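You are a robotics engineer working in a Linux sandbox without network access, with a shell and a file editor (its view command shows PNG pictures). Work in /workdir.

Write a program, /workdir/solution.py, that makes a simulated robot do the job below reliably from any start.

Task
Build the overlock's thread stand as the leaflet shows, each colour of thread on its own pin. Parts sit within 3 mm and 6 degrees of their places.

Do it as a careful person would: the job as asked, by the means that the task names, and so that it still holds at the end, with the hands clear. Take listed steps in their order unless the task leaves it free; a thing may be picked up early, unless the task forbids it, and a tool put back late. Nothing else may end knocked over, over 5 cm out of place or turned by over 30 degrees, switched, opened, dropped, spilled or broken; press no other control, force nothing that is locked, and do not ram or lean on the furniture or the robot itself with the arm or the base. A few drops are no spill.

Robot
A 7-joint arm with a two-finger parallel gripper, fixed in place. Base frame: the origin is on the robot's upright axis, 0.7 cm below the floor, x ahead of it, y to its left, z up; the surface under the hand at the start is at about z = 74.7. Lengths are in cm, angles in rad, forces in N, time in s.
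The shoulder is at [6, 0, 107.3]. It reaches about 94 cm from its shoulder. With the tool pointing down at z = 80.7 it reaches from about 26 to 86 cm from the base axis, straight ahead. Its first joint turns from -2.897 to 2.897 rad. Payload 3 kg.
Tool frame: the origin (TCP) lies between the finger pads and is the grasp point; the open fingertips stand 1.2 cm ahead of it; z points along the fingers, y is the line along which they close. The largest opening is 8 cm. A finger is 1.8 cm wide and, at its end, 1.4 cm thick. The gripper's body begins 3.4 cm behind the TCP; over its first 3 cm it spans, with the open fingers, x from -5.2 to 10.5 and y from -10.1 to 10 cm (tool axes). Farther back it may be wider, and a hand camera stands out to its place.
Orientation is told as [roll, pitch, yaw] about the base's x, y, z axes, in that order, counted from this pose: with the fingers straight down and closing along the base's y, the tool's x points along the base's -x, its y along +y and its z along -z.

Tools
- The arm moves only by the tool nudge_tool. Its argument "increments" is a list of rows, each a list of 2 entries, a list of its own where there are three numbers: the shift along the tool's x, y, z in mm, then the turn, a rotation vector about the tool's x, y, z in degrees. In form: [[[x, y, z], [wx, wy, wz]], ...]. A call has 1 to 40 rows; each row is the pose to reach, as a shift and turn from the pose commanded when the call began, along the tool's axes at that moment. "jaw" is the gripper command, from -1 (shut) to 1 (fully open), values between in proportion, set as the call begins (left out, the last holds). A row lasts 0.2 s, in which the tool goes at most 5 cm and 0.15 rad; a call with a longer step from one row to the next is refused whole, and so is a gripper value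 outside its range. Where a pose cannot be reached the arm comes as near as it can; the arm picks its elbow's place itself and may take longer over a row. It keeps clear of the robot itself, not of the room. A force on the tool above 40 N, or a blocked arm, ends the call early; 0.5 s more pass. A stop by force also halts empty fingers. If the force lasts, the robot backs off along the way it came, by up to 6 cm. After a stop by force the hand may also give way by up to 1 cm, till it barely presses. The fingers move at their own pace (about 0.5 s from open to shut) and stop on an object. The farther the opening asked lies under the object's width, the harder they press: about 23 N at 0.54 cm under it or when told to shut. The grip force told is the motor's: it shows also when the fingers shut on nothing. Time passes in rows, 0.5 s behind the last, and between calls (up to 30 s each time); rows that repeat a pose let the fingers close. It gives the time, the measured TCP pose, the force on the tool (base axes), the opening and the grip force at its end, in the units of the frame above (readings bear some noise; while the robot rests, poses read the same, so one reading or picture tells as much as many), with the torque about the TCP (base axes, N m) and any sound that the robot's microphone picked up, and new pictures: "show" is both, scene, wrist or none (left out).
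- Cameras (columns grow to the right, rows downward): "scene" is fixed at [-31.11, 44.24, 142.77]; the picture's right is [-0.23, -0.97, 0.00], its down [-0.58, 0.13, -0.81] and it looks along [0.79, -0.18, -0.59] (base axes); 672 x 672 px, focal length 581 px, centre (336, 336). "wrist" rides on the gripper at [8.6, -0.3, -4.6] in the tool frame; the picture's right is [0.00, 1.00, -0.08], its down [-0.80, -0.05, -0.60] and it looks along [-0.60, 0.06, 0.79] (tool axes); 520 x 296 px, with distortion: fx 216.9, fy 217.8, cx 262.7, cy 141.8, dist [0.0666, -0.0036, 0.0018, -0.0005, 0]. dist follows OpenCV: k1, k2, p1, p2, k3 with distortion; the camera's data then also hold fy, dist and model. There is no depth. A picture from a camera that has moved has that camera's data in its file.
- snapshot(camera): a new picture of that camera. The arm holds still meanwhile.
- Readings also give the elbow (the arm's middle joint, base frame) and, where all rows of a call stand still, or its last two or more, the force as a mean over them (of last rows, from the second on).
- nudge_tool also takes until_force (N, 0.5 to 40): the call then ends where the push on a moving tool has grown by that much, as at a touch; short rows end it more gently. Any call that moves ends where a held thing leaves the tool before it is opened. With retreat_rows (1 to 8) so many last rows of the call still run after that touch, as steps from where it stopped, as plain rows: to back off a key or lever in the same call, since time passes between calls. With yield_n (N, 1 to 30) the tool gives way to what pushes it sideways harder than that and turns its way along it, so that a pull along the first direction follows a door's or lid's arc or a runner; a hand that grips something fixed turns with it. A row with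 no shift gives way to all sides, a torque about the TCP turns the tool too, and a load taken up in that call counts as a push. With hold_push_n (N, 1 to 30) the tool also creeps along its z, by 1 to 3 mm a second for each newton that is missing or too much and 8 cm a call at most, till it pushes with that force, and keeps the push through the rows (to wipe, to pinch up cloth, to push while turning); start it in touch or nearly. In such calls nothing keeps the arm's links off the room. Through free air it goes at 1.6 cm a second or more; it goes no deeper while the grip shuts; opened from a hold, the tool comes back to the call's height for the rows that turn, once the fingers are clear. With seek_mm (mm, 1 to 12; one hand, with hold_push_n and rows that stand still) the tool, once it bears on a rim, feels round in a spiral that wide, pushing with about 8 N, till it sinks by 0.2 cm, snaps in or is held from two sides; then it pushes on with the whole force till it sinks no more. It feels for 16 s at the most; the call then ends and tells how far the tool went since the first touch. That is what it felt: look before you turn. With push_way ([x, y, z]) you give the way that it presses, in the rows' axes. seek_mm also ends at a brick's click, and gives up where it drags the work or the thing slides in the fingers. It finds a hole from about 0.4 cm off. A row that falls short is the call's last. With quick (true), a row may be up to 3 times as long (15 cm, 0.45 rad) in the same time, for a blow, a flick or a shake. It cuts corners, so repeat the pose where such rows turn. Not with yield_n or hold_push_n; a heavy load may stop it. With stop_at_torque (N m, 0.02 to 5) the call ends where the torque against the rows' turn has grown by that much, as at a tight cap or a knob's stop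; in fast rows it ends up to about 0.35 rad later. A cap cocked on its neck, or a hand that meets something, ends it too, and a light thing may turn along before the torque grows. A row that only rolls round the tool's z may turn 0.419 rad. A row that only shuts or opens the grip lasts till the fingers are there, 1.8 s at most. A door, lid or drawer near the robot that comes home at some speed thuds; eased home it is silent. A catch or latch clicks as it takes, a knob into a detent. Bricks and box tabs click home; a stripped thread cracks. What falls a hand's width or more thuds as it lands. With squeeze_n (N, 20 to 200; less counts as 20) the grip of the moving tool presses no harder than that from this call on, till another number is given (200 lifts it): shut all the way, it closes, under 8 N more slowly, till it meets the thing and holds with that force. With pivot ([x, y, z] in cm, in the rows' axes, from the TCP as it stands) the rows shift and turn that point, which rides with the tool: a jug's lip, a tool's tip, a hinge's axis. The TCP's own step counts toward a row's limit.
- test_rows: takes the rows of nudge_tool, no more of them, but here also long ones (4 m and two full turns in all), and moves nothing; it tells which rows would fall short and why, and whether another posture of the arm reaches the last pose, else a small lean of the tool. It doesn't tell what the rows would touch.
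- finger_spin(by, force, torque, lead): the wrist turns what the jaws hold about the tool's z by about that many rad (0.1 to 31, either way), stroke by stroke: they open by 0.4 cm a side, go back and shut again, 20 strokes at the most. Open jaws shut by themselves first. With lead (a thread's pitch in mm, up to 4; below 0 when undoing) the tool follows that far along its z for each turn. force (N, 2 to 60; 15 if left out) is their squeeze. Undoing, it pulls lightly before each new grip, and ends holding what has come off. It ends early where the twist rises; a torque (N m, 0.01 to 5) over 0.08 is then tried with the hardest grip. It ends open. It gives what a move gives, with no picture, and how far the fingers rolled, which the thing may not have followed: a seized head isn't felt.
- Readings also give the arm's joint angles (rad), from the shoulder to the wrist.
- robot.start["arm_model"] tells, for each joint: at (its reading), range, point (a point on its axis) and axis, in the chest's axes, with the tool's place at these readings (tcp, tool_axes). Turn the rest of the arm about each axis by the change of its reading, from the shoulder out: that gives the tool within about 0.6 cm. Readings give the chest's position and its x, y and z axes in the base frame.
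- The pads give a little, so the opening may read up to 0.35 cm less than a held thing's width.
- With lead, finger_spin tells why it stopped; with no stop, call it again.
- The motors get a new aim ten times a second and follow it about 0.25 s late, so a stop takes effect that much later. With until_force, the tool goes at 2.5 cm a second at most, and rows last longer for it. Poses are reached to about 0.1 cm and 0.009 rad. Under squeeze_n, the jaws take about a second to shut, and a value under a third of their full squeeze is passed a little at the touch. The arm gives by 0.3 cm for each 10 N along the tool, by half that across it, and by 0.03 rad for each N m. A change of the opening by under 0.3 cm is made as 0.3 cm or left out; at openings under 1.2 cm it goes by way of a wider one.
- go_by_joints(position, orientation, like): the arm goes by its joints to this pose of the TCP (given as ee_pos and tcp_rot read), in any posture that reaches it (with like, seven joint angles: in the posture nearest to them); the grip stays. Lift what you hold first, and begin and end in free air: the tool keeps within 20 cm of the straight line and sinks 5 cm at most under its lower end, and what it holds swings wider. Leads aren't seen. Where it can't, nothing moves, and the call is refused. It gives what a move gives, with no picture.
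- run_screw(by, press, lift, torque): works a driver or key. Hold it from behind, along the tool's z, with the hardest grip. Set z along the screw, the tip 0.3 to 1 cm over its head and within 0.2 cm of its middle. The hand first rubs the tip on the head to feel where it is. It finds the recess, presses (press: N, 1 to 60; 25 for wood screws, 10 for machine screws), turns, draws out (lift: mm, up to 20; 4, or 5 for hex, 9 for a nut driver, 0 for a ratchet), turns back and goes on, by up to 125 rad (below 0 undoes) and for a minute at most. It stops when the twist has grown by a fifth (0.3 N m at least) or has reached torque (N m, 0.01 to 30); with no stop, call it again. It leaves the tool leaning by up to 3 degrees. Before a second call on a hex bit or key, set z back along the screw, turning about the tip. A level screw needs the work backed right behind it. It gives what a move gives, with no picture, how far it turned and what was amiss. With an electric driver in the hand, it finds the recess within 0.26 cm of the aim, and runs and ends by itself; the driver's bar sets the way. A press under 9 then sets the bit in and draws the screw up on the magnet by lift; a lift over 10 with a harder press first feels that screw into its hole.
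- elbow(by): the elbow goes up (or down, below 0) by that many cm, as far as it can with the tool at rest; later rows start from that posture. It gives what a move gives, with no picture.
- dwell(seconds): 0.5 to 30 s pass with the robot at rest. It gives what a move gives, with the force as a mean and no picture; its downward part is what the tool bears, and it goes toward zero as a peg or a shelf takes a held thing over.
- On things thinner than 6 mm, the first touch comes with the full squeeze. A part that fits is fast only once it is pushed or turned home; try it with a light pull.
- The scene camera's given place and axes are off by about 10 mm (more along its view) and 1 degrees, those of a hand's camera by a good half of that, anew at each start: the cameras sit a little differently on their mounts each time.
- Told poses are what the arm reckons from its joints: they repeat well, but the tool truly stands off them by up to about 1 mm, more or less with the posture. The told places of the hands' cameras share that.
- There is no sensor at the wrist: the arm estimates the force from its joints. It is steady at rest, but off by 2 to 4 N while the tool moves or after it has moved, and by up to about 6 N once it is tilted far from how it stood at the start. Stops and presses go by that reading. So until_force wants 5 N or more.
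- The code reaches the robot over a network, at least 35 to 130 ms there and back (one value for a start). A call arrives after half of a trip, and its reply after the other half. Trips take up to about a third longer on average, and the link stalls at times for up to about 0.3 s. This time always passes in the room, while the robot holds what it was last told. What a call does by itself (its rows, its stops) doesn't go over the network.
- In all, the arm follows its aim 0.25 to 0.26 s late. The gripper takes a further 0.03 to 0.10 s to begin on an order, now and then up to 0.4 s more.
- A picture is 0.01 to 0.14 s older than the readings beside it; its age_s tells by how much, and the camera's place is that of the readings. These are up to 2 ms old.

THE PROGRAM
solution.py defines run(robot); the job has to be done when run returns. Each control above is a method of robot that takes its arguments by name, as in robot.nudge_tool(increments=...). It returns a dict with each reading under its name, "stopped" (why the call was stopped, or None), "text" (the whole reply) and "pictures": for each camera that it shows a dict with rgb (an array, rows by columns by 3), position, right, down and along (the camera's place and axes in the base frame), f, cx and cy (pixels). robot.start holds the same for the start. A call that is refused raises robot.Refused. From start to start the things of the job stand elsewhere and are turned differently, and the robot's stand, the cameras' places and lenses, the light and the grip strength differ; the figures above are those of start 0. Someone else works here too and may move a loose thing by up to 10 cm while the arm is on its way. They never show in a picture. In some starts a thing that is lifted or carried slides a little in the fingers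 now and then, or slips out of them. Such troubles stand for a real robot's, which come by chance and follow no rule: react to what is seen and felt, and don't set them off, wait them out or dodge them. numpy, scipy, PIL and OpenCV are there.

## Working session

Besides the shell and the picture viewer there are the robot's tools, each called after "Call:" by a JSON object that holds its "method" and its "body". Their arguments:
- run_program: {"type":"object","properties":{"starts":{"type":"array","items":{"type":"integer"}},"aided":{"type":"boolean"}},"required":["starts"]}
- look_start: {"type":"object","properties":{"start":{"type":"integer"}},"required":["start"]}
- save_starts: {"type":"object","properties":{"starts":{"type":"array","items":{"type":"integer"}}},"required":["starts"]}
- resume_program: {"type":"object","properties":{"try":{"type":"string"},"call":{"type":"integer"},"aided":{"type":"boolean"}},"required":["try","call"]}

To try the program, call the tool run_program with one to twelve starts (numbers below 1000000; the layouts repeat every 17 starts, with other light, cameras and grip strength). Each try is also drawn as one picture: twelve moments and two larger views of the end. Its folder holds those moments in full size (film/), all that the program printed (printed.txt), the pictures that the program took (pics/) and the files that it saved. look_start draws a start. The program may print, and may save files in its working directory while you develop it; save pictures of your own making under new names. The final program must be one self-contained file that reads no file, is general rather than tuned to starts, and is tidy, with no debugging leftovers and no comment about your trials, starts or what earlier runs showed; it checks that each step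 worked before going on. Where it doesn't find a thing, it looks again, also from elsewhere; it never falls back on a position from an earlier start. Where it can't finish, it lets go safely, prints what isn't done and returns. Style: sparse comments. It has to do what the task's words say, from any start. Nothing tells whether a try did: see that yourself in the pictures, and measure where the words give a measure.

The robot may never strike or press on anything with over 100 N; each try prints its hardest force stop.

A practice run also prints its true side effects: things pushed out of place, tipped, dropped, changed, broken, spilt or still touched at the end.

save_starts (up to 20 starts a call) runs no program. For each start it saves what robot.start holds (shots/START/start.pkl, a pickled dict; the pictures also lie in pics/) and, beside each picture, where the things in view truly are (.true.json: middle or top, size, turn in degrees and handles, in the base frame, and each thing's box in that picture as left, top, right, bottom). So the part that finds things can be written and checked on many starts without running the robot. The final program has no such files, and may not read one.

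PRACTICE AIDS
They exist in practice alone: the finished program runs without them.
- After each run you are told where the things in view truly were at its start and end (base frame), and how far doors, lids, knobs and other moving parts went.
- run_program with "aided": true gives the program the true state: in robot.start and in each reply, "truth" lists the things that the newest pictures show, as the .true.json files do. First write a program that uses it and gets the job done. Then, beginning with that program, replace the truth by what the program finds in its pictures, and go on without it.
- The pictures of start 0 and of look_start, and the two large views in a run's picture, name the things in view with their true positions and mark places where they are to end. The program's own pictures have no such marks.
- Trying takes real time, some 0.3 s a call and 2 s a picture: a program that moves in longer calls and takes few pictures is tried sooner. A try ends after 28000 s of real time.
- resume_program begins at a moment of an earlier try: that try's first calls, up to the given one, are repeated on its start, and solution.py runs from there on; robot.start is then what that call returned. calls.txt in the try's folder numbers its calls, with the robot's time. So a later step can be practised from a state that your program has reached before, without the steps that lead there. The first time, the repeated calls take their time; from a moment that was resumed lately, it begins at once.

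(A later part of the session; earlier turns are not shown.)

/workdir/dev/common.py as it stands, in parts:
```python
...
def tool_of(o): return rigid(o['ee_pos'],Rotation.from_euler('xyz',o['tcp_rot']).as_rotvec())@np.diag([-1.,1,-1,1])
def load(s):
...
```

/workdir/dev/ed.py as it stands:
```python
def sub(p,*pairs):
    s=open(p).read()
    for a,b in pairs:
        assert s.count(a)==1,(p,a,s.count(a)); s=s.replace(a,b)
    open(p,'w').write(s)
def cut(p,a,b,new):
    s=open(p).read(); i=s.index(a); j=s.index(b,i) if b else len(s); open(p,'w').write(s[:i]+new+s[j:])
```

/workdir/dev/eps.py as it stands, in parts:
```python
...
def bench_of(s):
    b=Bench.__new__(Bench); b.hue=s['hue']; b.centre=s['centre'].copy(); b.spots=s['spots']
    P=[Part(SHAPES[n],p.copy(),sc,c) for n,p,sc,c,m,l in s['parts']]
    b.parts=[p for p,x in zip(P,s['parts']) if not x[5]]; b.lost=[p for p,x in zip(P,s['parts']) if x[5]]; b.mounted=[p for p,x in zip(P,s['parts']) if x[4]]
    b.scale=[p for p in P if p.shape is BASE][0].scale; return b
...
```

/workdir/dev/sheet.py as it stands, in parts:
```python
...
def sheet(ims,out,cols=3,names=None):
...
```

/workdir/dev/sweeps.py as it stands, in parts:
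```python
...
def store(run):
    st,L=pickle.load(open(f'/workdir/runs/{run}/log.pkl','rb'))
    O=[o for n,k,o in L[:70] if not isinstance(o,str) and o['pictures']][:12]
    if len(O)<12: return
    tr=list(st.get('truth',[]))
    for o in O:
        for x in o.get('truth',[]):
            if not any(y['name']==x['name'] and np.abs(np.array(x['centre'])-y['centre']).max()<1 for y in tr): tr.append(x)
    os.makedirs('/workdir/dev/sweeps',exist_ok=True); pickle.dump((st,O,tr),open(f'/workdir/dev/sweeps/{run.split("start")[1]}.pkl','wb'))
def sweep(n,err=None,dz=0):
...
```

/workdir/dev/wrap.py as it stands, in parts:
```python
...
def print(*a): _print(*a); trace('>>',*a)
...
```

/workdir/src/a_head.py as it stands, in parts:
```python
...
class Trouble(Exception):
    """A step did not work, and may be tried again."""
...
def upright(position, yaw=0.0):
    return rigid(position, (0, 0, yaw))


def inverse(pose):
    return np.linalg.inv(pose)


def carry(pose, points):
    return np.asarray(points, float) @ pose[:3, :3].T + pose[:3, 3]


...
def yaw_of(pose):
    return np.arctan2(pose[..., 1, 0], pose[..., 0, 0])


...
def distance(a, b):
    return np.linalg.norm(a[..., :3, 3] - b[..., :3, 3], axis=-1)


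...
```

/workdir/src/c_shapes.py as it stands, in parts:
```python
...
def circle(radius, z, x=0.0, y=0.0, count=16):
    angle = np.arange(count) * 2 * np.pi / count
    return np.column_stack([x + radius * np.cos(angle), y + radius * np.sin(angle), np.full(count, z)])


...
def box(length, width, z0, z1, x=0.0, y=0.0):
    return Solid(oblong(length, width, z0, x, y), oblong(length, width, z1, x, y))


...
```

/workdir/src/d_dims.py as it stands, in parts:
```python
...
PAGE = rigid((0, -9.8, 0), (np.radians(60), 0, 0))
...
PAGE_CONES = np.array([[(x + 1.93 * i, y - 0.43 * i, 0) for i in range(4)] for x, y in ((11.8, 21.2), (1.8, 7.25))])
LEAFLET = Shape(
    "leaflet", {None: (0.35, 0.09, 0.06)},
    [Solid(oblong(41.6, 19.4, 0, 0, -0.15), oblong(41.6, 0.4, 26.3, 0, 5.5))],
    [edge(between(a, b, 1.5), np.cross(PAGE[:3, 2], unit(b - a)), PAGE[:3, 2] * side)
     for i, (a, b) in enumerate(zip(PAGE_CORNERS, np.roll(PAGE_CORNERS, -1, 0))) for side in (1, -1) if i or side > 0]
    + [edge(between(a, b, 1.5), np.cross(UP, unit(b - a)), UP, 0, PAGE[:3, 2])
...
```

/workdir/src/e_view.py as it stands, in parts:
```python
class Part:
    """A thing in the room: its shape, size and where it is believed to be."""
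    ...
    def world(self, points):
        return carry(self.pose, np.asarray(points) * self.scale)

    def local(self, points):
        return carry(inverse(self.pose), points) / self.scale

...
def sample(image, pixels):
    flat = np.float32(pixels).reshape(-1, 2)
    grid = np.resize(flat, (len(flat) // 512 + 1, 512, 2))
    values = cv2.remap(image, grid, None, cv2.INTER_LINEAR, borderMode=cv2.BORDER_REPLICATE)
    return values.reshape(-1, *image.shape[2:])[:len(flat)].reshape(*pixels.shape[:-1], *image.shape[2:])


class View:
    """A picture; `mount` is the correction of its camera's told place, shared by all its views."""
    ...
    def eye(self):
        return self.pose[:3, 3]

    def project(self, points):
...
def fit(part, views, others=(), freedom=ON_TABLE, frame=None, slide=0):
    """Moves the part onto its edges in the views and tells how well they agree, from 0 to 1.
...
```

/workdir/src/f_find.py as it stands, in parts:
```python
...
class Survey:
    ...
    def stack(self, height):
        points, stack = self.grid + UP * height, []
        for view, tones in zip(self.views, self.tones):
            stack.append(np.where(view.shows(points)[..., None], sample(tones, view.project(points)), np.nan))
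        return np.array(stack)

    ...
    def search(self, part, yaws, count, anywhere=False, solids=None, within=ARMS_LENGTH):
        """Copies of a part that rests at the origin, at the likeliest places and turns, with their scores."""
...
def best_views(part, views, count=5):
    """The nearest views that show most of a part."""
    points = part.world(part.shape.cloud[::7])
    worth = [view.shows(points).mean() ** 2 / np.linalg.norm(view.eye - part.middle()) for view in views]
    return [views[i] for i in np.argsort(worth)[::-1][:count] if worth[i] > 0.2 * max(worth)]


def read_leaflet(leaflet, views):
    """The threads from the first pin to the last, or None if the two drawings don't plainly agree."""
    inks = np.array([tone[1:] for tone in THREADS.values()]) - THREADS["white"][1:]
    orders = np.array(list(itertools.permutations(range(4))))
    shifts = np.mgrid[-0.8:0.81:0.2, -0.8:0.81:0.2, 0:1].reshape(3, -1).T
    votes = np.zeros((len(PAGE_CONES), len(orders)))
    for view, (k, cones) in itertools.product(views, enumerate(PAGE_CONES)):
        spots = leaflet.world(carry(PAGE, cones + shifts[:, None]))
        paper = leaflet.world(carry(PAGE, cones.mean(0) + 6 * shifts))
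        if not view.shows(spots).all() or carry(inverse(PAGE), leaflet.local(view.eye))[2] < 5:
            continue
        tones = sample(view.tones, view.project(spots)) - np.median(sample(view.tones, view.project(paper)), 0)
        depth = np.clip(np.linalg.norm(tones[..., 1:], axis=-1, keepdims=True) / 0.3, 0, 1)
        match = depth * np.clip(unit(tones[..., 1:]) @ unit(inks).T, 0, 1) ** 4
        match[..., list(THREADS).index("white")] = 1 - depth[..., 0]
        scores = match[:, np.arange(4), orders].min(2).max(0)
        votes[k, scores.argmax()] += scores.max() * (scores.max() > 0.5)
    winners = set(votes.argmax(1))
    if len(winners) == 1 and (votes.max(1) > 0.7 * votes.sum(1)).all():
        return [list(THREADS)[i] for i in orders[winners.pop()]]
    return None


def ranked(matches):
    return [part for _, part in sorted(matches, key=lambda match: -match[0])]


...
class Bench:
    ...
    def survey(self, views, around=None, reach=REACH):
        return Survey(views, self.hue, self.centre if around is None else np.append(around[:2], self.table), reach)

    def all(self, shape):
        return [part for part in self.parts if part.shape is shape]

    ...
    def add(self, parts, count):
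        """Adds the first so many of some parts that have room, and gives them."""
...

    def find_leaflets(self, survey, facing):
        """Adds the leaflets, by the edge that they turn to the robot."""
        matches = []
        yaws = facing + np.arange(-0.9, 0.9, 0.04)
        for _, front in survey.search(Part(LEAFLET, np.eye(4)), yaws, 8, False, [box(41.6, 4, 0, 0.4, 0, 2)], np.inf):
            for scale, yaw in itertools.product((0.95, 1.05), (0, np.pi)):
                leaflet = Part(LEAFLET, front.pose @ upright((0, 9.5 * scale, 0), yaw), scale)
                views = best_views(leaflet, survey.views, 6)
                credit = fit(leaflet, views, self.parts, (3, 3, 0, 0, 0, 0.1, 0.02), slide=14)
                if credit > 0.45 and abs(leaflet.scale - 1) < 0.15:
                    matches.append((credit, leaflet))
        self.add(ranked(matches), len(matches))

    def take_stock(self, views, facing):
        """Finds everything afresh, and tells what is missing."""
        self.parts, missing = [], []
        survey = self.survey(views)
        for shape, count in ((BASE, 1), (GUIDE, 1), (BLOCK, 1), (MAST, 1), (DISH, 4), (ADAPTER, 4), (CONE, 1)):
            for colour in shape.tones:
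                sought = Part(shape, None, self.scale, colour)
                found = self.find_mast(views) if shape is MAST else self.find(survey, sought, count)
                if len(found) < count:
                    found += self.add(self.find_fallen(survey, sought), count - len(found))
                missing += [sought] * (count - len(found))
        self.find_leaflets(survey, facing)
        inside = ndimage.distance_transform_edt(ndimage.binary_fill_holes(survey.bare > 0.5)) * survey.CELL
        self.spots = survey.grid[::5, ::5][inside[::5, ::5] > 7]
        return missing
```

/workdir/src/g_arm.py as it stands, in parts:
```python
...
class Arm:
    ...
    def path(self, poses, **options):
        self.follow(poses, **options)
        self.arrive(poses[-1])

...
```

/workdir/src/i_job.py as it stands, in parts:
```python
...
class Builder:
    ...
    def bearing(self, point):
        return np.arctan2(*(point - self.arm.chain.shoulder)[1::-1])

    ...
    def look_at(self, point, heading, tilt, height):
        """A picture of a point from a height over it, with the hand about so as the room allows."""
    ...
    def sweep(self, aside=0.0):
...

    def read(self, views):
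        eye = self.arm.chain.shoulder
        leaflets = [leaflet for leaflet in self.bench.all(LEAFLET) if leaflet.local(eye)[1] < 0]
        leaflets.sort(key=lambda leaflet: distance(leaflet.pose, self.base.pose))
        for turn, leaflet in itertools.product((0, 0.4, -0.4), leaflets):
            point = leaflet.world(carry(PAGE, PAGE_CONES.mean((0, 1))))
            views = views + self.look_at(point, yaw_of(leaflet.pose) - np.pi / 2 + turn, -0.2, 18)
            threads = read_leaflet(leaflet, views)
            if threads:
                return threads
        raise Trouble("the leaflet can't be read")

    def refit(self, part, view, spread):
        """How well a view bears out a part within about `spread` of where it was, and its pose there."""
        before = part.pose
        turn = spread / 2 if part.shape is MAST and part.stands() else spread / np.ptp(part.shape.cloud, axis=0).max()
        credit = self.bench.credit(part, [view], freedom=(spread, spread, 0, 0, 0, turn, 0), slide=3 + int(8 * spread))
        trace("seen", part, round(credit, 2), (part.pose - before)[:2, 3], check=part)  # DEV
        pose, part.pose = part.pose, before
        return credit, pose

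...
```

```bash
cd /workdir && python - <<'EOF'
import sys; sys.path.insert(0,'/workdir/dev')
from ed import *
p='/workdir/src/f_find.py'
cut(p,'    def find_leaflets(self','    def take_stock(self','''    def fit_leaflet(self, front, scale, views):
        """The best leaflet, with its credit, whose edge toward the robot has its middle about at `front`."""
        best = (0.0, None)
        for _ in range(4):
            matches = []
            for (aside, growth), yaw in itertools.product(((0, 0), (-1, -1), (-1, 1), (1, -1), (1, 1)), (0, np.pi)):
                size = scale + 0.045 * growth
                leaflet = Part(LEAFLET, front @ upright((0.9 * aside, 9.5 * size, 0), yaw), size)
                credit = fit(leaflet, best_views(leaflet, views, 6), self.parts, (3, 3, 0, 0, 0, 0.1, 0.02), slide=7 if best[1] else 14)
                matches.append((credit * (abs(leaflet.scale - 1) < 0.15), leaflet, yaw))
            credit, leaflet, yaw = max(matches, key=lambda match: match[0])
            if credit < max(best[0] + 0.01, 0.3):
                break
            best, scale = (credit, leaflet), leaflet.scale
            front = leaflet.pose @ inverse(upright((0, 9.5 * scale, 0), yaw))
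        return best

    def find_leaflets(self, survey, facing):
        """Finds the leaflets afresh, by the edge that they turn to the robot."""
        self.parts = [part for part in self.parts if part.shape is not LEAFLET]
        yaws = facing + np.arange(-0.9, 0.9, 0.04)
        fronts = survey.search(Part(LEAFLET, np.eye(4)), yaws, 8, False, [box(41.6, 4, 0, 0.4, 0, 2)], np.inf)
        matches = [self.fit_leaflet(front.pose, 1.0, survey.views) for _, front in fronts]
        self.add(ranked([match for match in matches if match[0] > 0.45]), len(matches))

''')
EOF
cd dev; (python leaftest.py 0 2 _ > /tmp/o1.txt 2>&1 & python leaftest.py 1 2 _ > /tmp/o2.txt 2>&1; wait); sort /tmp/o1.txt /tmp/o2.txt
```

```text
013_start20 3 [0.1 0 0.001 c0.85] [0.1 1 -0.001 c0.87] ['ybrw'] 7s
013_start22 2 [0.0 -0 0.001 c0.92] ['ybrw'] 7s
013_start25 3 [0.1 0 0.000 c0.91] [0.0 -0 0.002 c0.84] ['yrbw'] 8s
013_start31 2 [0.1 -0 0.002 c0.90] ['yrbw'] 6s
013_start32 3 [0.1 0 0.001 c0.89] [0.1 0 0.004 c0.70] ['ybrw'] 5s
016_start20 3 [0.1 0 0.002 c0.84] [0.1 0 -0.000 c0.85] ['ybrw'] 7s
016_start21 3 [0.2 -0 -0.000 c0.94] ['yrbw'] 8s
016_start22 2 [0.0 -0 0.001 c0.91] ['ybrw'] 6s
016_start23 4 [0.0 -0 0.001 c0.84] [0.1 -0 -0.000 c0.95] ['yrbw'] 6s
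016_start24 2 [0.1 -0 0.000 c0.89] ['yrbw'] 8s
016_start25 2 [0.1 0 0.000 c0.91] [0.1 -0 0.002 c0.84] ['yrbw'] 9s
016_start27 3 [0.1 -0 0.001 c0.84] [0.1 0 -0.000 c0.92] ['yrbw'] 7s
016_start29 3 [0.2 0 -0.003 c0.88] [0.2 -1 -0.000 c0.85] ['yrbw'] 7s
017_start14 3 [0.1 -0 0.001 c0.92] ['yrbw'] 6s
017_start26 3 [0.2 -0 -0.001 c0.91] ['ybrw'] 6s
017_start28 3 [0.1 -0 0.003 c0.79] [0.1 -0 0.002 c0.89] ['yrbw'] 9s
017_start30 3 [0.1 0 0.001 c0.88] ['ybrw'] 6s
017_start33 3 [0.1 -0 0.001 c0.89] [0.1 -0 0.001 c0.91] ['yrbw'] 7s
017_start34 3 [0.2 -0 0.002 c0.85] [0.2 -0 0.002 c0.73] ['ybrw'] 7s
017_start35 3 [0.1 0 0.002 c0.94] [0.1 0 0.002 c0.76] ['ybrw'] 7s
017_start36 3 [0.2 1 -0.002 c0.87] [0.1 -0 0.001 c0.74] ['yrbw'] 8s
018_start40 3 [0.3 -0 0.001 c0.78] [0.2 -0 -0.001 c0.89] ['yrbw'] 6s
018_start41 3 [0.1 -0 -0.000 c0.89] ['yrbw'] 5s
018_start42 2 [0.2 0 -0.001 c0.93] [0.1 -0 0.002 c0.78] ['yrbw'] 7s
018_start43 3 [0.1 -0 0.001 c0.87] ['ybrw'] 7s
018_start44 3 [0.1 0 0.003 c0.81] [0.0 0 -0.000 c0.88] ['yrbw'] 7s
018_start45 2 [0.1 -0 0.004 c0.77] [0.1 -0 0.002 c0.88] ['yrbw'] 8s
018_start46 3 [0.1 0 -0.001 c0.91] [0.1 -1 0.002 c0.75] ['yrbw'] 7s
018_start47 3 [0.1 -0 0.001 c0.91] ['ybrw'] 8s
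018_start48 2 [0.1 -0 0.002 c0.88] ['yrbw'] 5s
018_start49 2 [0.1 0 0.000 c0.90] [0.0 0 0.003 c0.79] ['ybrw'] 5s
018_start50 3 [0.1 -0 0.001 c0.86] [0.1 -0 0.001 c0.86] ['yrbw'] 5s
018_start51 3 [0.1 -0 0.001 c0.82] [0.1 -0 0.001 c0.75] ['ybrw'] 6s
019_start49 2 [0.1 0 0.000 c0.91] [0.1 0 0.002 c0.80] ['ybrw'] 5s
019_start50 3 [0.1 -0 0.000 c0.88] [0.2 -0 0.001 c0.85] ['yrbw'] 8s
019_start52 2 [0.0 0 -0.000 c0.87] [0.1 -0 0.001 c0.85] ['ybrw'] 5s
019_start53 3 [0.0 0 -0.002 c0.91] [0.1 0 0.001 c0.77] ['yrbw'] 8s
019_start54 3 [0.1 0 0.004 c0.69] [0.0 0 0.002 c0.88] ['ybrw'] 6s
019_start55 2 [0.0 0 -0.001 c0.89] ['yrbw'] 5s
019_start56 3 [0.1 -0 -0.002 c0.92] ['ybrw'] 7s
019_start57 3 [0.1 -0 0.004 c0.80] [0.1 -0 0.002 c0.90] ['yrbw'] 7s
```

```bash
cd /workdir/dev && cat > /tmp/t8.py <<'EOF'
import sys; sys.path.insert(0,'/workdir/dev')
from eps import *
ims=[]
for i,f in enumerate(sorted(glob.glob('/workdir/sw/01[89]*.pkl'))):
    d=pickle.load(open(f,'rb')); b=bench_of(d['s']); m=d['s']['mount']; o=d['looks'][14]
    v=View(o['pictures']['wrist'],m,tool_of(o),o['gripper_width'])
    c,y,s=[t for t in d['leaf'] if t[1]<0][0]; p=Part(LEAFLET,upright((*c[:2],b.table),np.radians(y)),s[0]/41.6)
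    fit(p,[v],[],(3,3,0,0,0,.1,.02))
    out=[]
    for cones in PAGE_CONES:
        sh=np.mgrid[-0.8:0.81:0.2, -0.8:0.81:0.2, 0:1].reshape(3,-1).T
        paper=np.median(sample(v.tones,v.project(p.world(carry(PAGE,cones.mean(0)+6*sh)))),0)
        pts=np.vstack([2*cones[0]-cones[1],cones,2*cones[3]-cones[2]])
        out.append((sample(v.tones,v.project(p.world(carry(PAGE,pts))))-paper)[:,0].round(2))
    if i%2==0: print(f[12:-4],*out)
    if i%5==0:
        g=np.stack([*np.meshgrid(np.arange(-3,21,.05),np.arange(28,2,-.05))],-1); g=np.dstack([g,0*g[...,0]])
        im=np.uint8(sample(v.rgb,v.project(p.world(carry(PAGE,g))))[...,::-1]).copy()
        for x,y,_ in PAGE_CONES.reshape(-1,3): cv2.circle(im,(int((x+3)*20),int((28-y)*20)),2,(0,255,0),-1)
        ims.append(im)
sheet(ims,'/workdir/pics/s.png',4)
EOF
python /tmp/t8.py
```

```text
018_start40 [-0.06 -0.84 -1.22 -1.33 -0.49 -0.11] [-0.06 -0.84 -1.18 -1.27 -0.36  0.01]
018_start42 [-0.05 -0.85 -1.18 -1.35 -0.41  0.  ] [-0.03 -0.78 -1.12 -1.29 -0.37 -0.03]
018_start44 [-0.02 -0.78 -1.16 -1.26 -0.38 -0.  ] [-0.06 -0.83 -1.2  -1.3  -0.36  0.02]
018_start46 [ 0.   -0.79 -1.14 -1.29 -0.39 -0.02] [-0.01 -0.85 -1.21 -1.28 -0.37  0.01]
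018_start48 [-0.02 -0.85 -1.22 -1.32 -0.39  0.01] [-0.04 -0.87 -1.22 -1.32 -0.4   0.01]
018_start50 [-0.04 -0.84 -1.23 -1.31 -0.35  0.01] [-0.   -0.79 -1.15 -1.3  -0.35  0.07]
019_start49 [-0.04 -0.85 -1.32 -1.23 -0.39  0.02] [-0.01 -0.82 -1.28 -1.2  -0.37 -0.01]
019_start52 [-0.05 -0.84 -1.33 -1.23 -0.4   0.02] [-0.04 -0.81 -1.31 -1.19 -0.38 -0.02]
019_start54 [-0.   -0.77 -1.22 -1.15 -0.39 -0.02] [-0.03 -0.79 -1.25 -1.18 -0.32  0.01]
019_start56 [-0.14 -0.89 -1.33 -1.26 -0.42  0.  ] [-0.1  -0.86 -1.31 -1.23 -0.38  0.02]
```

View /workdir/pics/s.png

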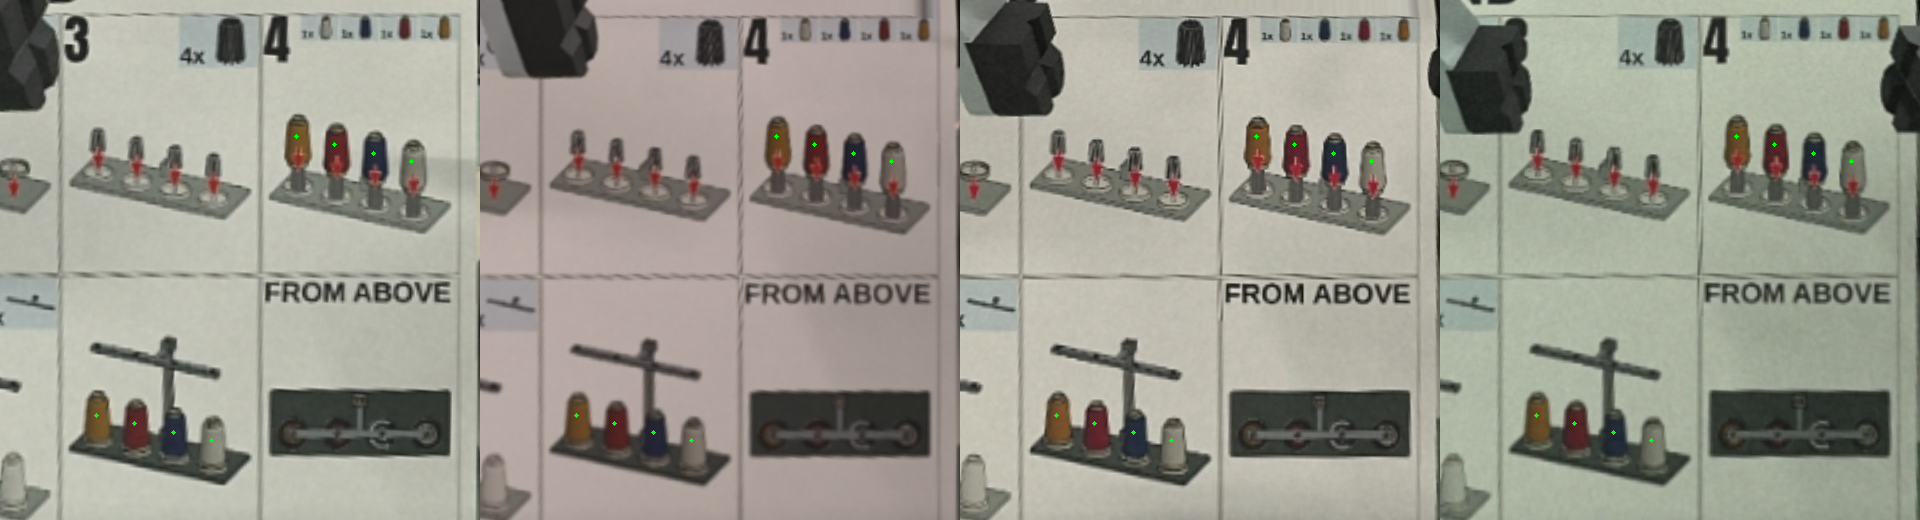

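```bash
cd /workdir && python - <<'EOF'
import sys; sys.path.insert(0,'/workdir/dev')
from ed import *
sub('/workdir/src/f_find.py',('''index("white")] = 1 - depth[..., 0]
''','''index("white")] = np.minimum(1 - depth[..., 0], tones[..., 0] / -0.35)
'''))
cut('/workdir/src/i_job.py','    def read(self, views):','    def refit(self','''    def read(self, views):
        eye = self.arm.chain.shoulder
        for turn in (0, 0.4, -0.4, 0):
            leaflets = [leaflet for leaflet in self.bench.all(LEAFLET) if leaflet.local(eye)[1] < 0]
            for leaflet in sorted(leaflets, key=lambda leaflet: distance(leaflet.pose, self.base.pose)):
                point = leaflet.world(carry(PAGE, PAGE_CONES.mean((0, 1))))
                views += self.look_at(point, yaw_of(leaflet.pose) - np.pi / 2 + turn, -0.2, 18)
                threads = read_leaflet(leaflet, views)
                if threads:
                    return threads
            views += self.sweep(turn / 3) if turn else []
            self.bench.find_leaflets(self.bench.survey(views), self.bearing(self.centre) - np.pi / 2)
        raise Trouble("the leaflet can't be read")

''')
EOF
for s in 52 53 54; do echo "== $s"; grep -E "STOP|>> (DROP|SKIP|UNRE|SHOVE|TROUBLE|Try|Stop)|REFUS|found.*err|grip.*tilt" runs/019_start$s/log.txt | grep -vE "TROUBLE dropped|grip (dish|adapter).* tilt 0$" | sed -E 's/found (.*) \[.*\] ([0-9.]+) [0-9]+ \|/found \1 \2/' | cut -c1-200; done
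```

```text
== 52
116 >> DROP dish 0.56
126 found dish 0.77 err [ 0.   -0.01 -0.01] tilt 15.8/15
134 found dish 0.78 err [-0.   -0.04 -0.05] tilt 15.4/15
143 >> TROUBLE the grip on the dish failed
150 found dish 0.8 err [-0.11 -0.03 -0.06] tilt 0.0/0
157 grip dish -0.07 4.0 tilt 12
162 >> DROP dish 0.36
172 found dish 0.67 err [-0.01 -0.02 -0.04] tilt 15.4/15
180 found dish 0.75 err [ 0.01 -0.03 -0.05] tilt 15.5/15
187 grip dish -0.04 4.9 tilt -3
211 grip dish -0.04 7.4 tilt 7
240 >> DROP adapter 0.69
250 found adapter 0.95 err [-0.13 -0.01 -0.15] tilt 94.0/94
258 found adapter 0.8 err [-0.11 -0.06 -0.15] tilt 94.0/94
314 grip adapter -0.06 3.9 tilt 12
339 grip adapter -0.06 5.3 tilt -19
345 >> TROUBLE there is no room to set the adapter down
346 >> Trying again, as there is no room to set the adapter down.
364 grip adapter -0.08 5.2 tilt -19
410 grip yellow cone 0.01 9.3 tilt 45
415 >> DROP yellow cone 0.67
425 found yellow cone 0.51 err [-0.1   0.03 -0.17] tilt 61.3/61
433 found yellow cone 0.53 err [-0.11  0.   -0.1 ] tilt 61.2/61
439 grip yellow cone -0.03 6.9 tilt -6
463 grip blue cone -0.04 1.1 tilt 0
468 >> DROP blue cone 0.79
478 found blue cone 0.73 err [-0.18  0.03 -0.27] tilt 94.0/101
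486 found blue cone 0.72 err [-0.02 -0.03  0.03] tilt 100.7/101
492 grip white cone -0.03 0.6 tilt 0
497 >> DROP white cone 0.64
507 found white cone 0.79 err [-0.04  0.03 -0.07] tilt 0.0/0
514 grip white cone -0.04 1.6 tilt 0
539 grip red cone 0.01 1.3 tilt 0
561 grip blue cone -0.01 9.8 tilt -15
583 grip blue cone -0.04 1.5 tilt 0
606 grip mast -0.01 1.0 tilt -20
609 >> DROP mast lift
625 grip mast -0.01 1.0 tilt -20
629 >> DROP mast 0.6
639 found mast 0.49 err [-0.03 -0.1  -0.1 ] tilt 0.5/0 yaw 3.4
645 grip mast 0.01 0.5 tilt -12
648 >> DROP mast lift
658 found mast 0.5 err [-0.13  0.01 -0.13] tilt 89.9/90 yaw 0.3
670 found mast 0.51 err [-0.11 -0.09 -0.17] tilt 89.9/90 yaw 0.2
670 >> SHOVE mast [-0.66  2.93  0.  ] 10.9 [-0.08  0.33 -0.94] | err [-0.11 -0.09 -0.17] tilt 89.9/90 yaw 0.2
684 found mast 0.52 err [-0.12  0.07 -0.2 ] tilt 89.7/90 yaw -0.5
696 found mast 0.51 err [-0.11 -0.06 -0.15] tilt 89.8/90 yaw -0.5
696 >> Stopped, as the mast can't be reached. Not done: mast, guide arm.
== 53
96 >> DROP dish 0.31
108 found dish 0.81 err [-0.02  0.02 -0.01] tilt 0.0/0
162 grip dish -5.63 3.6 tilt 12
164 >> TROUBLE the grip on the dish failed
171 found dish 0.86 err [-0.06 -0.08 -0.01] tilt 0.0/0
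208 >> DROP adapter 0.41
218 found adapter 0.81 err [-0.08  0.02 -0.06] tilt 94.0/94
226 found adapter 0.79 err [-0.08  0.01 -0.06] tilt 94.0/94
265 >> DROP adapter 0.77
275 found adapter 0.37 err [-2.6   0.49  3.92] tilt 166.6/0
293 found adapter 0.37 err [-25.23 -11.59  -0.46] tilt 90.1/94
353 >> SKIP adapter [{'name': 'cone adapter', 'centre': [36.0, -14.3, 1.2], 'size': [2.8, 2.8, 3.9], 'yaw': -68.0, 'tilt': 94, 'foot_top_z': [-0.7, 3.1]}, {'name': 'cone adapter', 'centre': [65.7, -2.
360 grip guide arm -0.06 2.7 tilt 0
380 grip adapter -0.01 6.2 tilt -19
419 >> UNREACHABLE
419 >> SKIP adapter [{'name': 'cone adapter', 'centre': [36.0, -14.3, 1.2], 'size': [2.8, 2.8, 3.9], 'yaw': -68.0, 'tilt': 94, 'foot_top_z': [-0.7, 3.1]}]
427 grip white cone 0.01 0.9 tilt 0
454 grip blue cone -0.02 1.8 tilt 0
459 >> DROP blue cone 0.18
469 found blue cone 0.74 err [-0.7   0.12 -0.16] tilt 94.0/94
484 found blue cone 0.87 err [ 0.03 -0.06  0.09] tilt 94.0/94
493 grip red cone 0.01 0.5 tilt 0
498 >> DROP red cone 0.18
508 found red cone 0.44 err [-0.11 -0.08  0.07] tilt 82.2/94
522 found red cone 0.48 err [-0.1  -0.08  0.05] tilt 84.4/94
529 found blue cone 0.74 err [ 0.05 -0.01  0.09] tilt 94.0/94
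537 found blue cone 0.87 err [ 0.04 -0.03  0.03] tilt 94.0/94
547 grip yellow cone 0.01 6.8 tilt 56
550 REFUSED go_by_joints it found no way there; nothing moved
554 >> DROP yellow cone 0.6
565 found yellow cone 0.58 err [-0.16 -0.01 -0.17] tilt 96.5/94
574 found yellow cone 0.8 err [ 0.04 -0.07  0.03] tilt 94.0/94
582 grip blue cone -0.05 8.3 tilt -19
620 grip yellow cone -0.0 10.7 tilt -19
648 grip red cone 0.73 3.7 tilt 39
650 >> TROUBLE the grip on the red cone failed
658 found red cone 0.75 err [0.06 0.01 0.09] tilt 94.0/94
672 found red cone 0.88 err [-0.01 -0.04  0.15] tilt 94.0/94
680 grip mast -0.04 0.1 tilt 0
699 grip red cone -0.0 7.3 tilt -19
719 grip red cone 0.01 1.6 tilt 0
740 grip mast -1.37 0.1 tilt 0
742 >> TROUBLE the grip on the mast failed
748 found mast 0.52 err [ 0.15 -0.16  0.48] tilt 91.5/90 yaw 0.8
756 found mast 0.56 err [ 0.05 -0.08 -0.05] tilt 90.0/90 yaw 0.5
764 grip mast -0.02 8.4 tilt -15
767 >> DROP mast lift
778 found mast 0.54 err [ 0.14 -0.04  0.14] tilt 89.6/90 yaw 0.0
786 found mast 0.56 err [-0.01 -0.09 -0.05] tilt 89.9/90 yaw 0.4
794 grip mast -0.02 8.4 tilt -15
799 >> DROP mast 0.25
809 found mast 0.54 err [ 0.03 -0.08 -0.11] tilt 90.5/90 yaw -0.4
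817 found mast 0.54 err [ 0.04  0.02 -0.1 ] tilt 89.8/90 yaw -0.4
825 grip mast -0.04 10.6 tilt -4
828 >> DROP mast lift
838 found mast 0.48 err [ 0.08 -0.07  0.12] tilt 89.3/90 yaw -0.3
846 found mast 0.53 err [-0.02 -0.05 -0.1 ] tilt 89.9/90 yaw 0.1
854 grip mast -0.04 10.6 tilt -4
883 grip guide arm -0.03 1.8 tilt 0
888 >> DROP guide arm 0.37
898 found guide arm 0.85 err [-0.05 -0.01 -0.02] tilt 0.0/0 yaw -0.1
905 grip guide arm -0.03 5.0 tilt -20
== 54
68 >> DROP dish 0.51
78 found dish 0.7 err [ 0.03  0.09 -0.01] tilt 0.0/0
114 >> DROP dish 0.4
124 found dish 0.63 err [-0.01  0.04 -0.01] tilt 0.0/0
217 >> DROP adapter 0.89
227 found adapter 0.88 err [ 0.02  0.08 -0.04] tilt 0.0/0
294 >> DROP adapter 0.08
304 found adapter 0.68 err [ 0.1  -0.02 -0.06] tilt 94.0/94
312 found adapter 0.88 err [ 0.08 -0.   -0.06] tilt 94.0/94
319 grip adapter 0.02 6.1 tilt 22
346 grip adapter -0.04 11.5 tilt -19
373 grip white cone 0.03 1.0 tilt 0
378 >> DROP white cone 0.23
388 found white cone 0.5 err [0.03 0.07 0.05] tilt 94.0/94
396 found white cone 0.57 err [ 0.    0.12 -0.01] tilt 94.0/94
402 grip blue cone -0.03 0.8 tilt 0
407 >> DROP blue cone 0.51
417 found blue cone 0.92 err [ 0.05  0.08 -0.04] tilt 0.0/0
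423 grip blue cone 0.03 1.1 tilt 0
428 >> DROP blue cone 0.71
438 found blue cone 0.81 err [ 0.03 -0.02 -0.07] tilt 94.0/94
446 found blue cone 0.83 err [ 0.03 -0.04 -0.07] tilt 94.0/94
458 found white cone 0.48 err [0.04 0.26 0.16] tilt 87.5/94
466 found white cone 0.56 err [ 0.    0.12 -0.01] tilt 94.0/94
474 grip blue cone -0.04 13.1 tilt -8
502 grip yellow cone -0.01 1.4 tilt 0
527 grip red cone 0.03 1.4 tilt 0
549 grip white cone -0.03 7.3 tilt -19
575 grip mast -0.0 0.1 tilt 0
578 >> DROP mast lift
593 found mast 0.34 err [-23.13  12.51  -7.97] tilt 75.3/6 yaw -4.1
651 >> Stopped, as the mast is nowhere to be seen. Not done: mast, guide arm.
```

```bash
cd /workdir; cat > dev/ev.sh <<'EOF'
#!/bin/bash
# ev.sh RUN [pattern]: the notable events
grep -E "STOP|>> (DROP|SKIP|UNRE|SHOVE|TROUBLE|Try|Stop)|REFUS|found.*err|grip.*tilt|Error" /workdir/runs/$1/log.txt | grep -vE "TROUBLE dropped|grip .* -?0\.[01][0-9]* [0-4]\.[0-9] tilt" | sed -E 's/found (.*) \[.*\] ([0-9.]+) [0-9]+ \|/found \1 \2/; s/err \[ *-?0\.[01]?[0-9]? +-?0\.[01]?[0-9]? +-?0\.[01]?[0-9]? *\]/ok/' | grep -E "${2:-.}" | cut -c1-150
EOF
chmod +x dev/ev.sh; for s in 56 49 50 57; do echo "== $s"; dev/ev.sh 019_start$s | grep -v "found.* ok "; done; python dev/eps.py $(ls runs | grep ^019)
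```

```text
== 56
63 grip dish -6.0 2.6 tilt 0
65 >> TROUBLE the grip on the dish failed
80 STOP stopped in row 9: the held thing left the tool; the commanded pose is now the measured one
80 >> TROUBLE the arm was held up
102 >> DROP dish 0.39
147 >> DROP dish 0.45
220 grip dish -0.03 5.6 tilt 17
310 >> DROP adapter 0.74
325 found adapter 0.47 err [-0.94  2.13  1.68] tilt 83.4/0
388 found adapter 0.43 err [ 43.19 -20.08  -1.06] tilt 90.5/0
388 found adapter 0.41 err [ 43.33 -20.08  -1.15] tilt 95.6/0
415 >> UNREACHABLE
415 >> SKIP adapter [{'name': 'cone adapter', 'centre': [19.2, -27.1, 1.0], 'size': [3.0, 3.0, 4.2], 'yaw': 35.0, 'tilt': 94, 'foot_top_z': [-1.1, 3.2
449 >> DROP white cone 0.43
471 >> DROP white cone 0.4
521 grip white cone -0.05 7.0 tilt -15
611 >> DROP mast lift
632 >> DROP mast 0.5
652 >> DROP mast lift
727 >> DROP guide arm 0.52
796 >> Stopped, as the guide arm is nowhere to be seen. Not done: guide arm.
== 49
141 >> DROP dish 0.42
163 >> DROP dish 0.69
174 found dish 0.75 err [ 0.01 -0.04  0.22] tilt 123.0/51
190 >> UNREACHABLE
190 >> SKIP dish [{'name': 'cone dish', 'centre': [57.6, 65.6, 75.9], 'size': [5.4, 5.4, 0.9], 'yaw': -144.0, 'tilt': 51, 'foot_top_z': [73.2, 78.7]}]
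204 >> DROP adapter 0.83
214 found adapter 0.42 err [-2.09 30.79  4.7 ] tilt 77.4/0
227 found adapter 0.39 err [-4.56 26.69  4.68] tilt 166.7/0
284 grip adapter -0.03 6.9 tilt -12
320 found adapter 0.45 err [0.73 0.27 0.73] tilt 180.0/94
377 grip adapter 0.01 8.5 tilt -19
441 grip blue cone -0.03 14.8 tilt 68
540 >> DROP red cone 0.13
563 >> DROP red cone 0.44
605 >> DROP mast lift
615 found mast 0.49 err [0.14 0.16 0.45] tilt 91.0/90 yaw 0.5
631 grip mast -0.05 7.2 tilt -5
657 >> DROP mast 0.08
721 >> Stopped, as the mast is nowhere to be seen. Not done: mast, guide arm.
== 50
69 >> DROP dish 0.77
210 STOP the held thing left the tool; the commanded pose is now the measured one
210 >> TROUBLE the arm was held up
257 >> DROP adapter 0.18
308 grip adapter -0.07 8.4 tilt -8
348 grip adapter -0.05 5.6 tilt -19
354 >> TROUBLE there is no room to set the adapter down
355 >> Trying again, as there is no room to set the adapter down.
373 grip adapter -0.05 5.1 tilt -19
445 >> DROP yellow cone 0.33
493 >> DROP red cone 0.21
518 >> DROP red cone 0.74
565 >> SHOVE red cone [-5.36  2.69  0.  ] 17.6 [ 0.09  0.19 -0.98] | ok tilt 94.0/94
596 >> UNREACHABLE
596 >> SKIP red cone [{'name': 'overlock cone', 'centre': [75.9, 38.8, 75.4], 'size': [5.1, 5.1, 10.2], 'yaw': -167.0, 'tilt': 94, 'foot_top_z': [71.5
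607 >> DROP mast lift
638 grip mast -0.0 10.2 tilt -11
639 STOP stopped in row 8: the held thing left the tool; the commanded pose is now the measured one
639 >> TROUBLE the arm was held up
649 found mast 0.48 err [-0.12  0.24 -0.07] tilt 86.5/87 yaw 0.2
667 grip mast -0.03 13.3 tilt -19
672 >> DROP mast 0.57
697 >> SHOVE mast [-2.65  1.4   0.  ] 19.6 [ 0.16  0.3  -0.94] | ok tilt 89.8/90 yaw 3.7
723 >> SHOVE mast [ 7.17 -9.63  0.  ] 23.1 [ 0.27  0.2  -0.94] | ok tilt 89.8/90 yaw -0.3
738 found mast 0.51 err [-0.08  0.25 -0.06] tilt 90.5/90 yaw -0.3
760 grip mast -0.03 11.1 tilt 15
781 grip mast -0.03 7.9 tilt -15
784 >> DROP mast lift
794 found mast 0.49 err [-0.26 -0.02 -0.11] tilt 90.1/90 yaw 0.4
809 grip mast -0.03 7.9 tilt -15
843 >> DROP guide arm 0.4
877 grip guide arm -0.06 6.6 tilt -23
== 57
97 >> DROP dish 0.83
168 >> UNREACHABLE
168 >> SKIP dish [{'name': 'cone dish', 'centre': [47.7, 44.8, 77.5], 'size': [5.9, 5.9, 1.0], 'yaw': -178.0, 'tilt': 15, 'foot_top_z': [75.9, 79.1]},
210 >> DROP adapter 0.43
246 >> DROP adapter 0.57
384 grip adapter -0.1 7.8 tilt 8
406 grip adapter -0.05 5.7 tilt -19
455 grip guide arm -0.07 6.4 tilt 0
487 >> SHOVE adapter [-2.08 -2.16  0.  ] 7.1 [ 0.14  0.15 -0.98] | ok tilt 94.0/94
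516 grip adapter -0.08 5.6 tilt 8
538 grip adapter -0.05 5.7 tilt -19
612 >> DROP red cone 0.54
679 >> DROP white cone 0.55
732 grip white cone 0.01 8.8 tilt 8
754 grip white cone -0.05 7.3 tilt -19
759 >> DROP white cone 0.64
784 grip white cone -0.01 6.6 tilt 8
805 grip white cone -0.04 6.8 tilt -19
831 >> DROP mast lift
852 >> DROP mast 0.12
877 grip mast -0.04 10.1 tilt -4
880 >> DROP mast lift
905 grip mast -0.04 10.1 tilt -4
940 >> DROP guide arm 0.79
973 grip guide arm 0.0 6.3 tilt -13
```

```bash
cd /workdir; wc -l src/*.py dev/*.py; cat dev/build.sh
```

```text
    90 src/a_head.py
    71 src/b_chain.py
   163 src/c_shapes.py
    80 src/d_dims.py
   270 src/e_view.py
   403 src/f_find.py
    94 src/g_arm.py
   210 src/h_plan.py
   566 src/i_job.py
    13 dev/cal1.py
    18 dev/cal32.py
    10 dev/calls.py
    12 dev/caltest.py
    21 dev/col1.py
    58 dev/collect1.py
    59 dev/common.py
    40 dev/dims.py
    50 dev/drop.py
     7 dev/ed.py
    32 dev/eps.py
    23 dev/eptest.py
     8 dev/epview.py
    65 dev/explore1.py
     9 dev/find1.py
    20 dev/find2.py
     8 dev/find3.py
    21 dev/holdeval.py
    20 dev/holdset.py
    29 dev/holdtest.py
    18 dev/holdview.py
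    39 dev/ik1.py
    19 dev/leaftest.py
    10 dev/lk.py
    15 dev/map1.py
    13 dev/mksweeps.py
    25 dev/ortho1.py
    54 dev/phys1.py
    11 dev/phys2.py
    26 dev/plan1.py
    26 dev/plan2.py
    20 dev/replay.py
     8 dev/restate.py
    13 dev/sheet.py
    31 dev/stuck.py
    21 dev/sweeps.py
    13 dev/t.py
    14 dev/topview.py
    52 dev/wrap.py
  2898 total
#!/bin/bash
# build.sh [extra files]: dev build
cd /workdir; cat src/*.py "$@" > solution.py; python -m py_compile solution.py; wc -l solution.py
```

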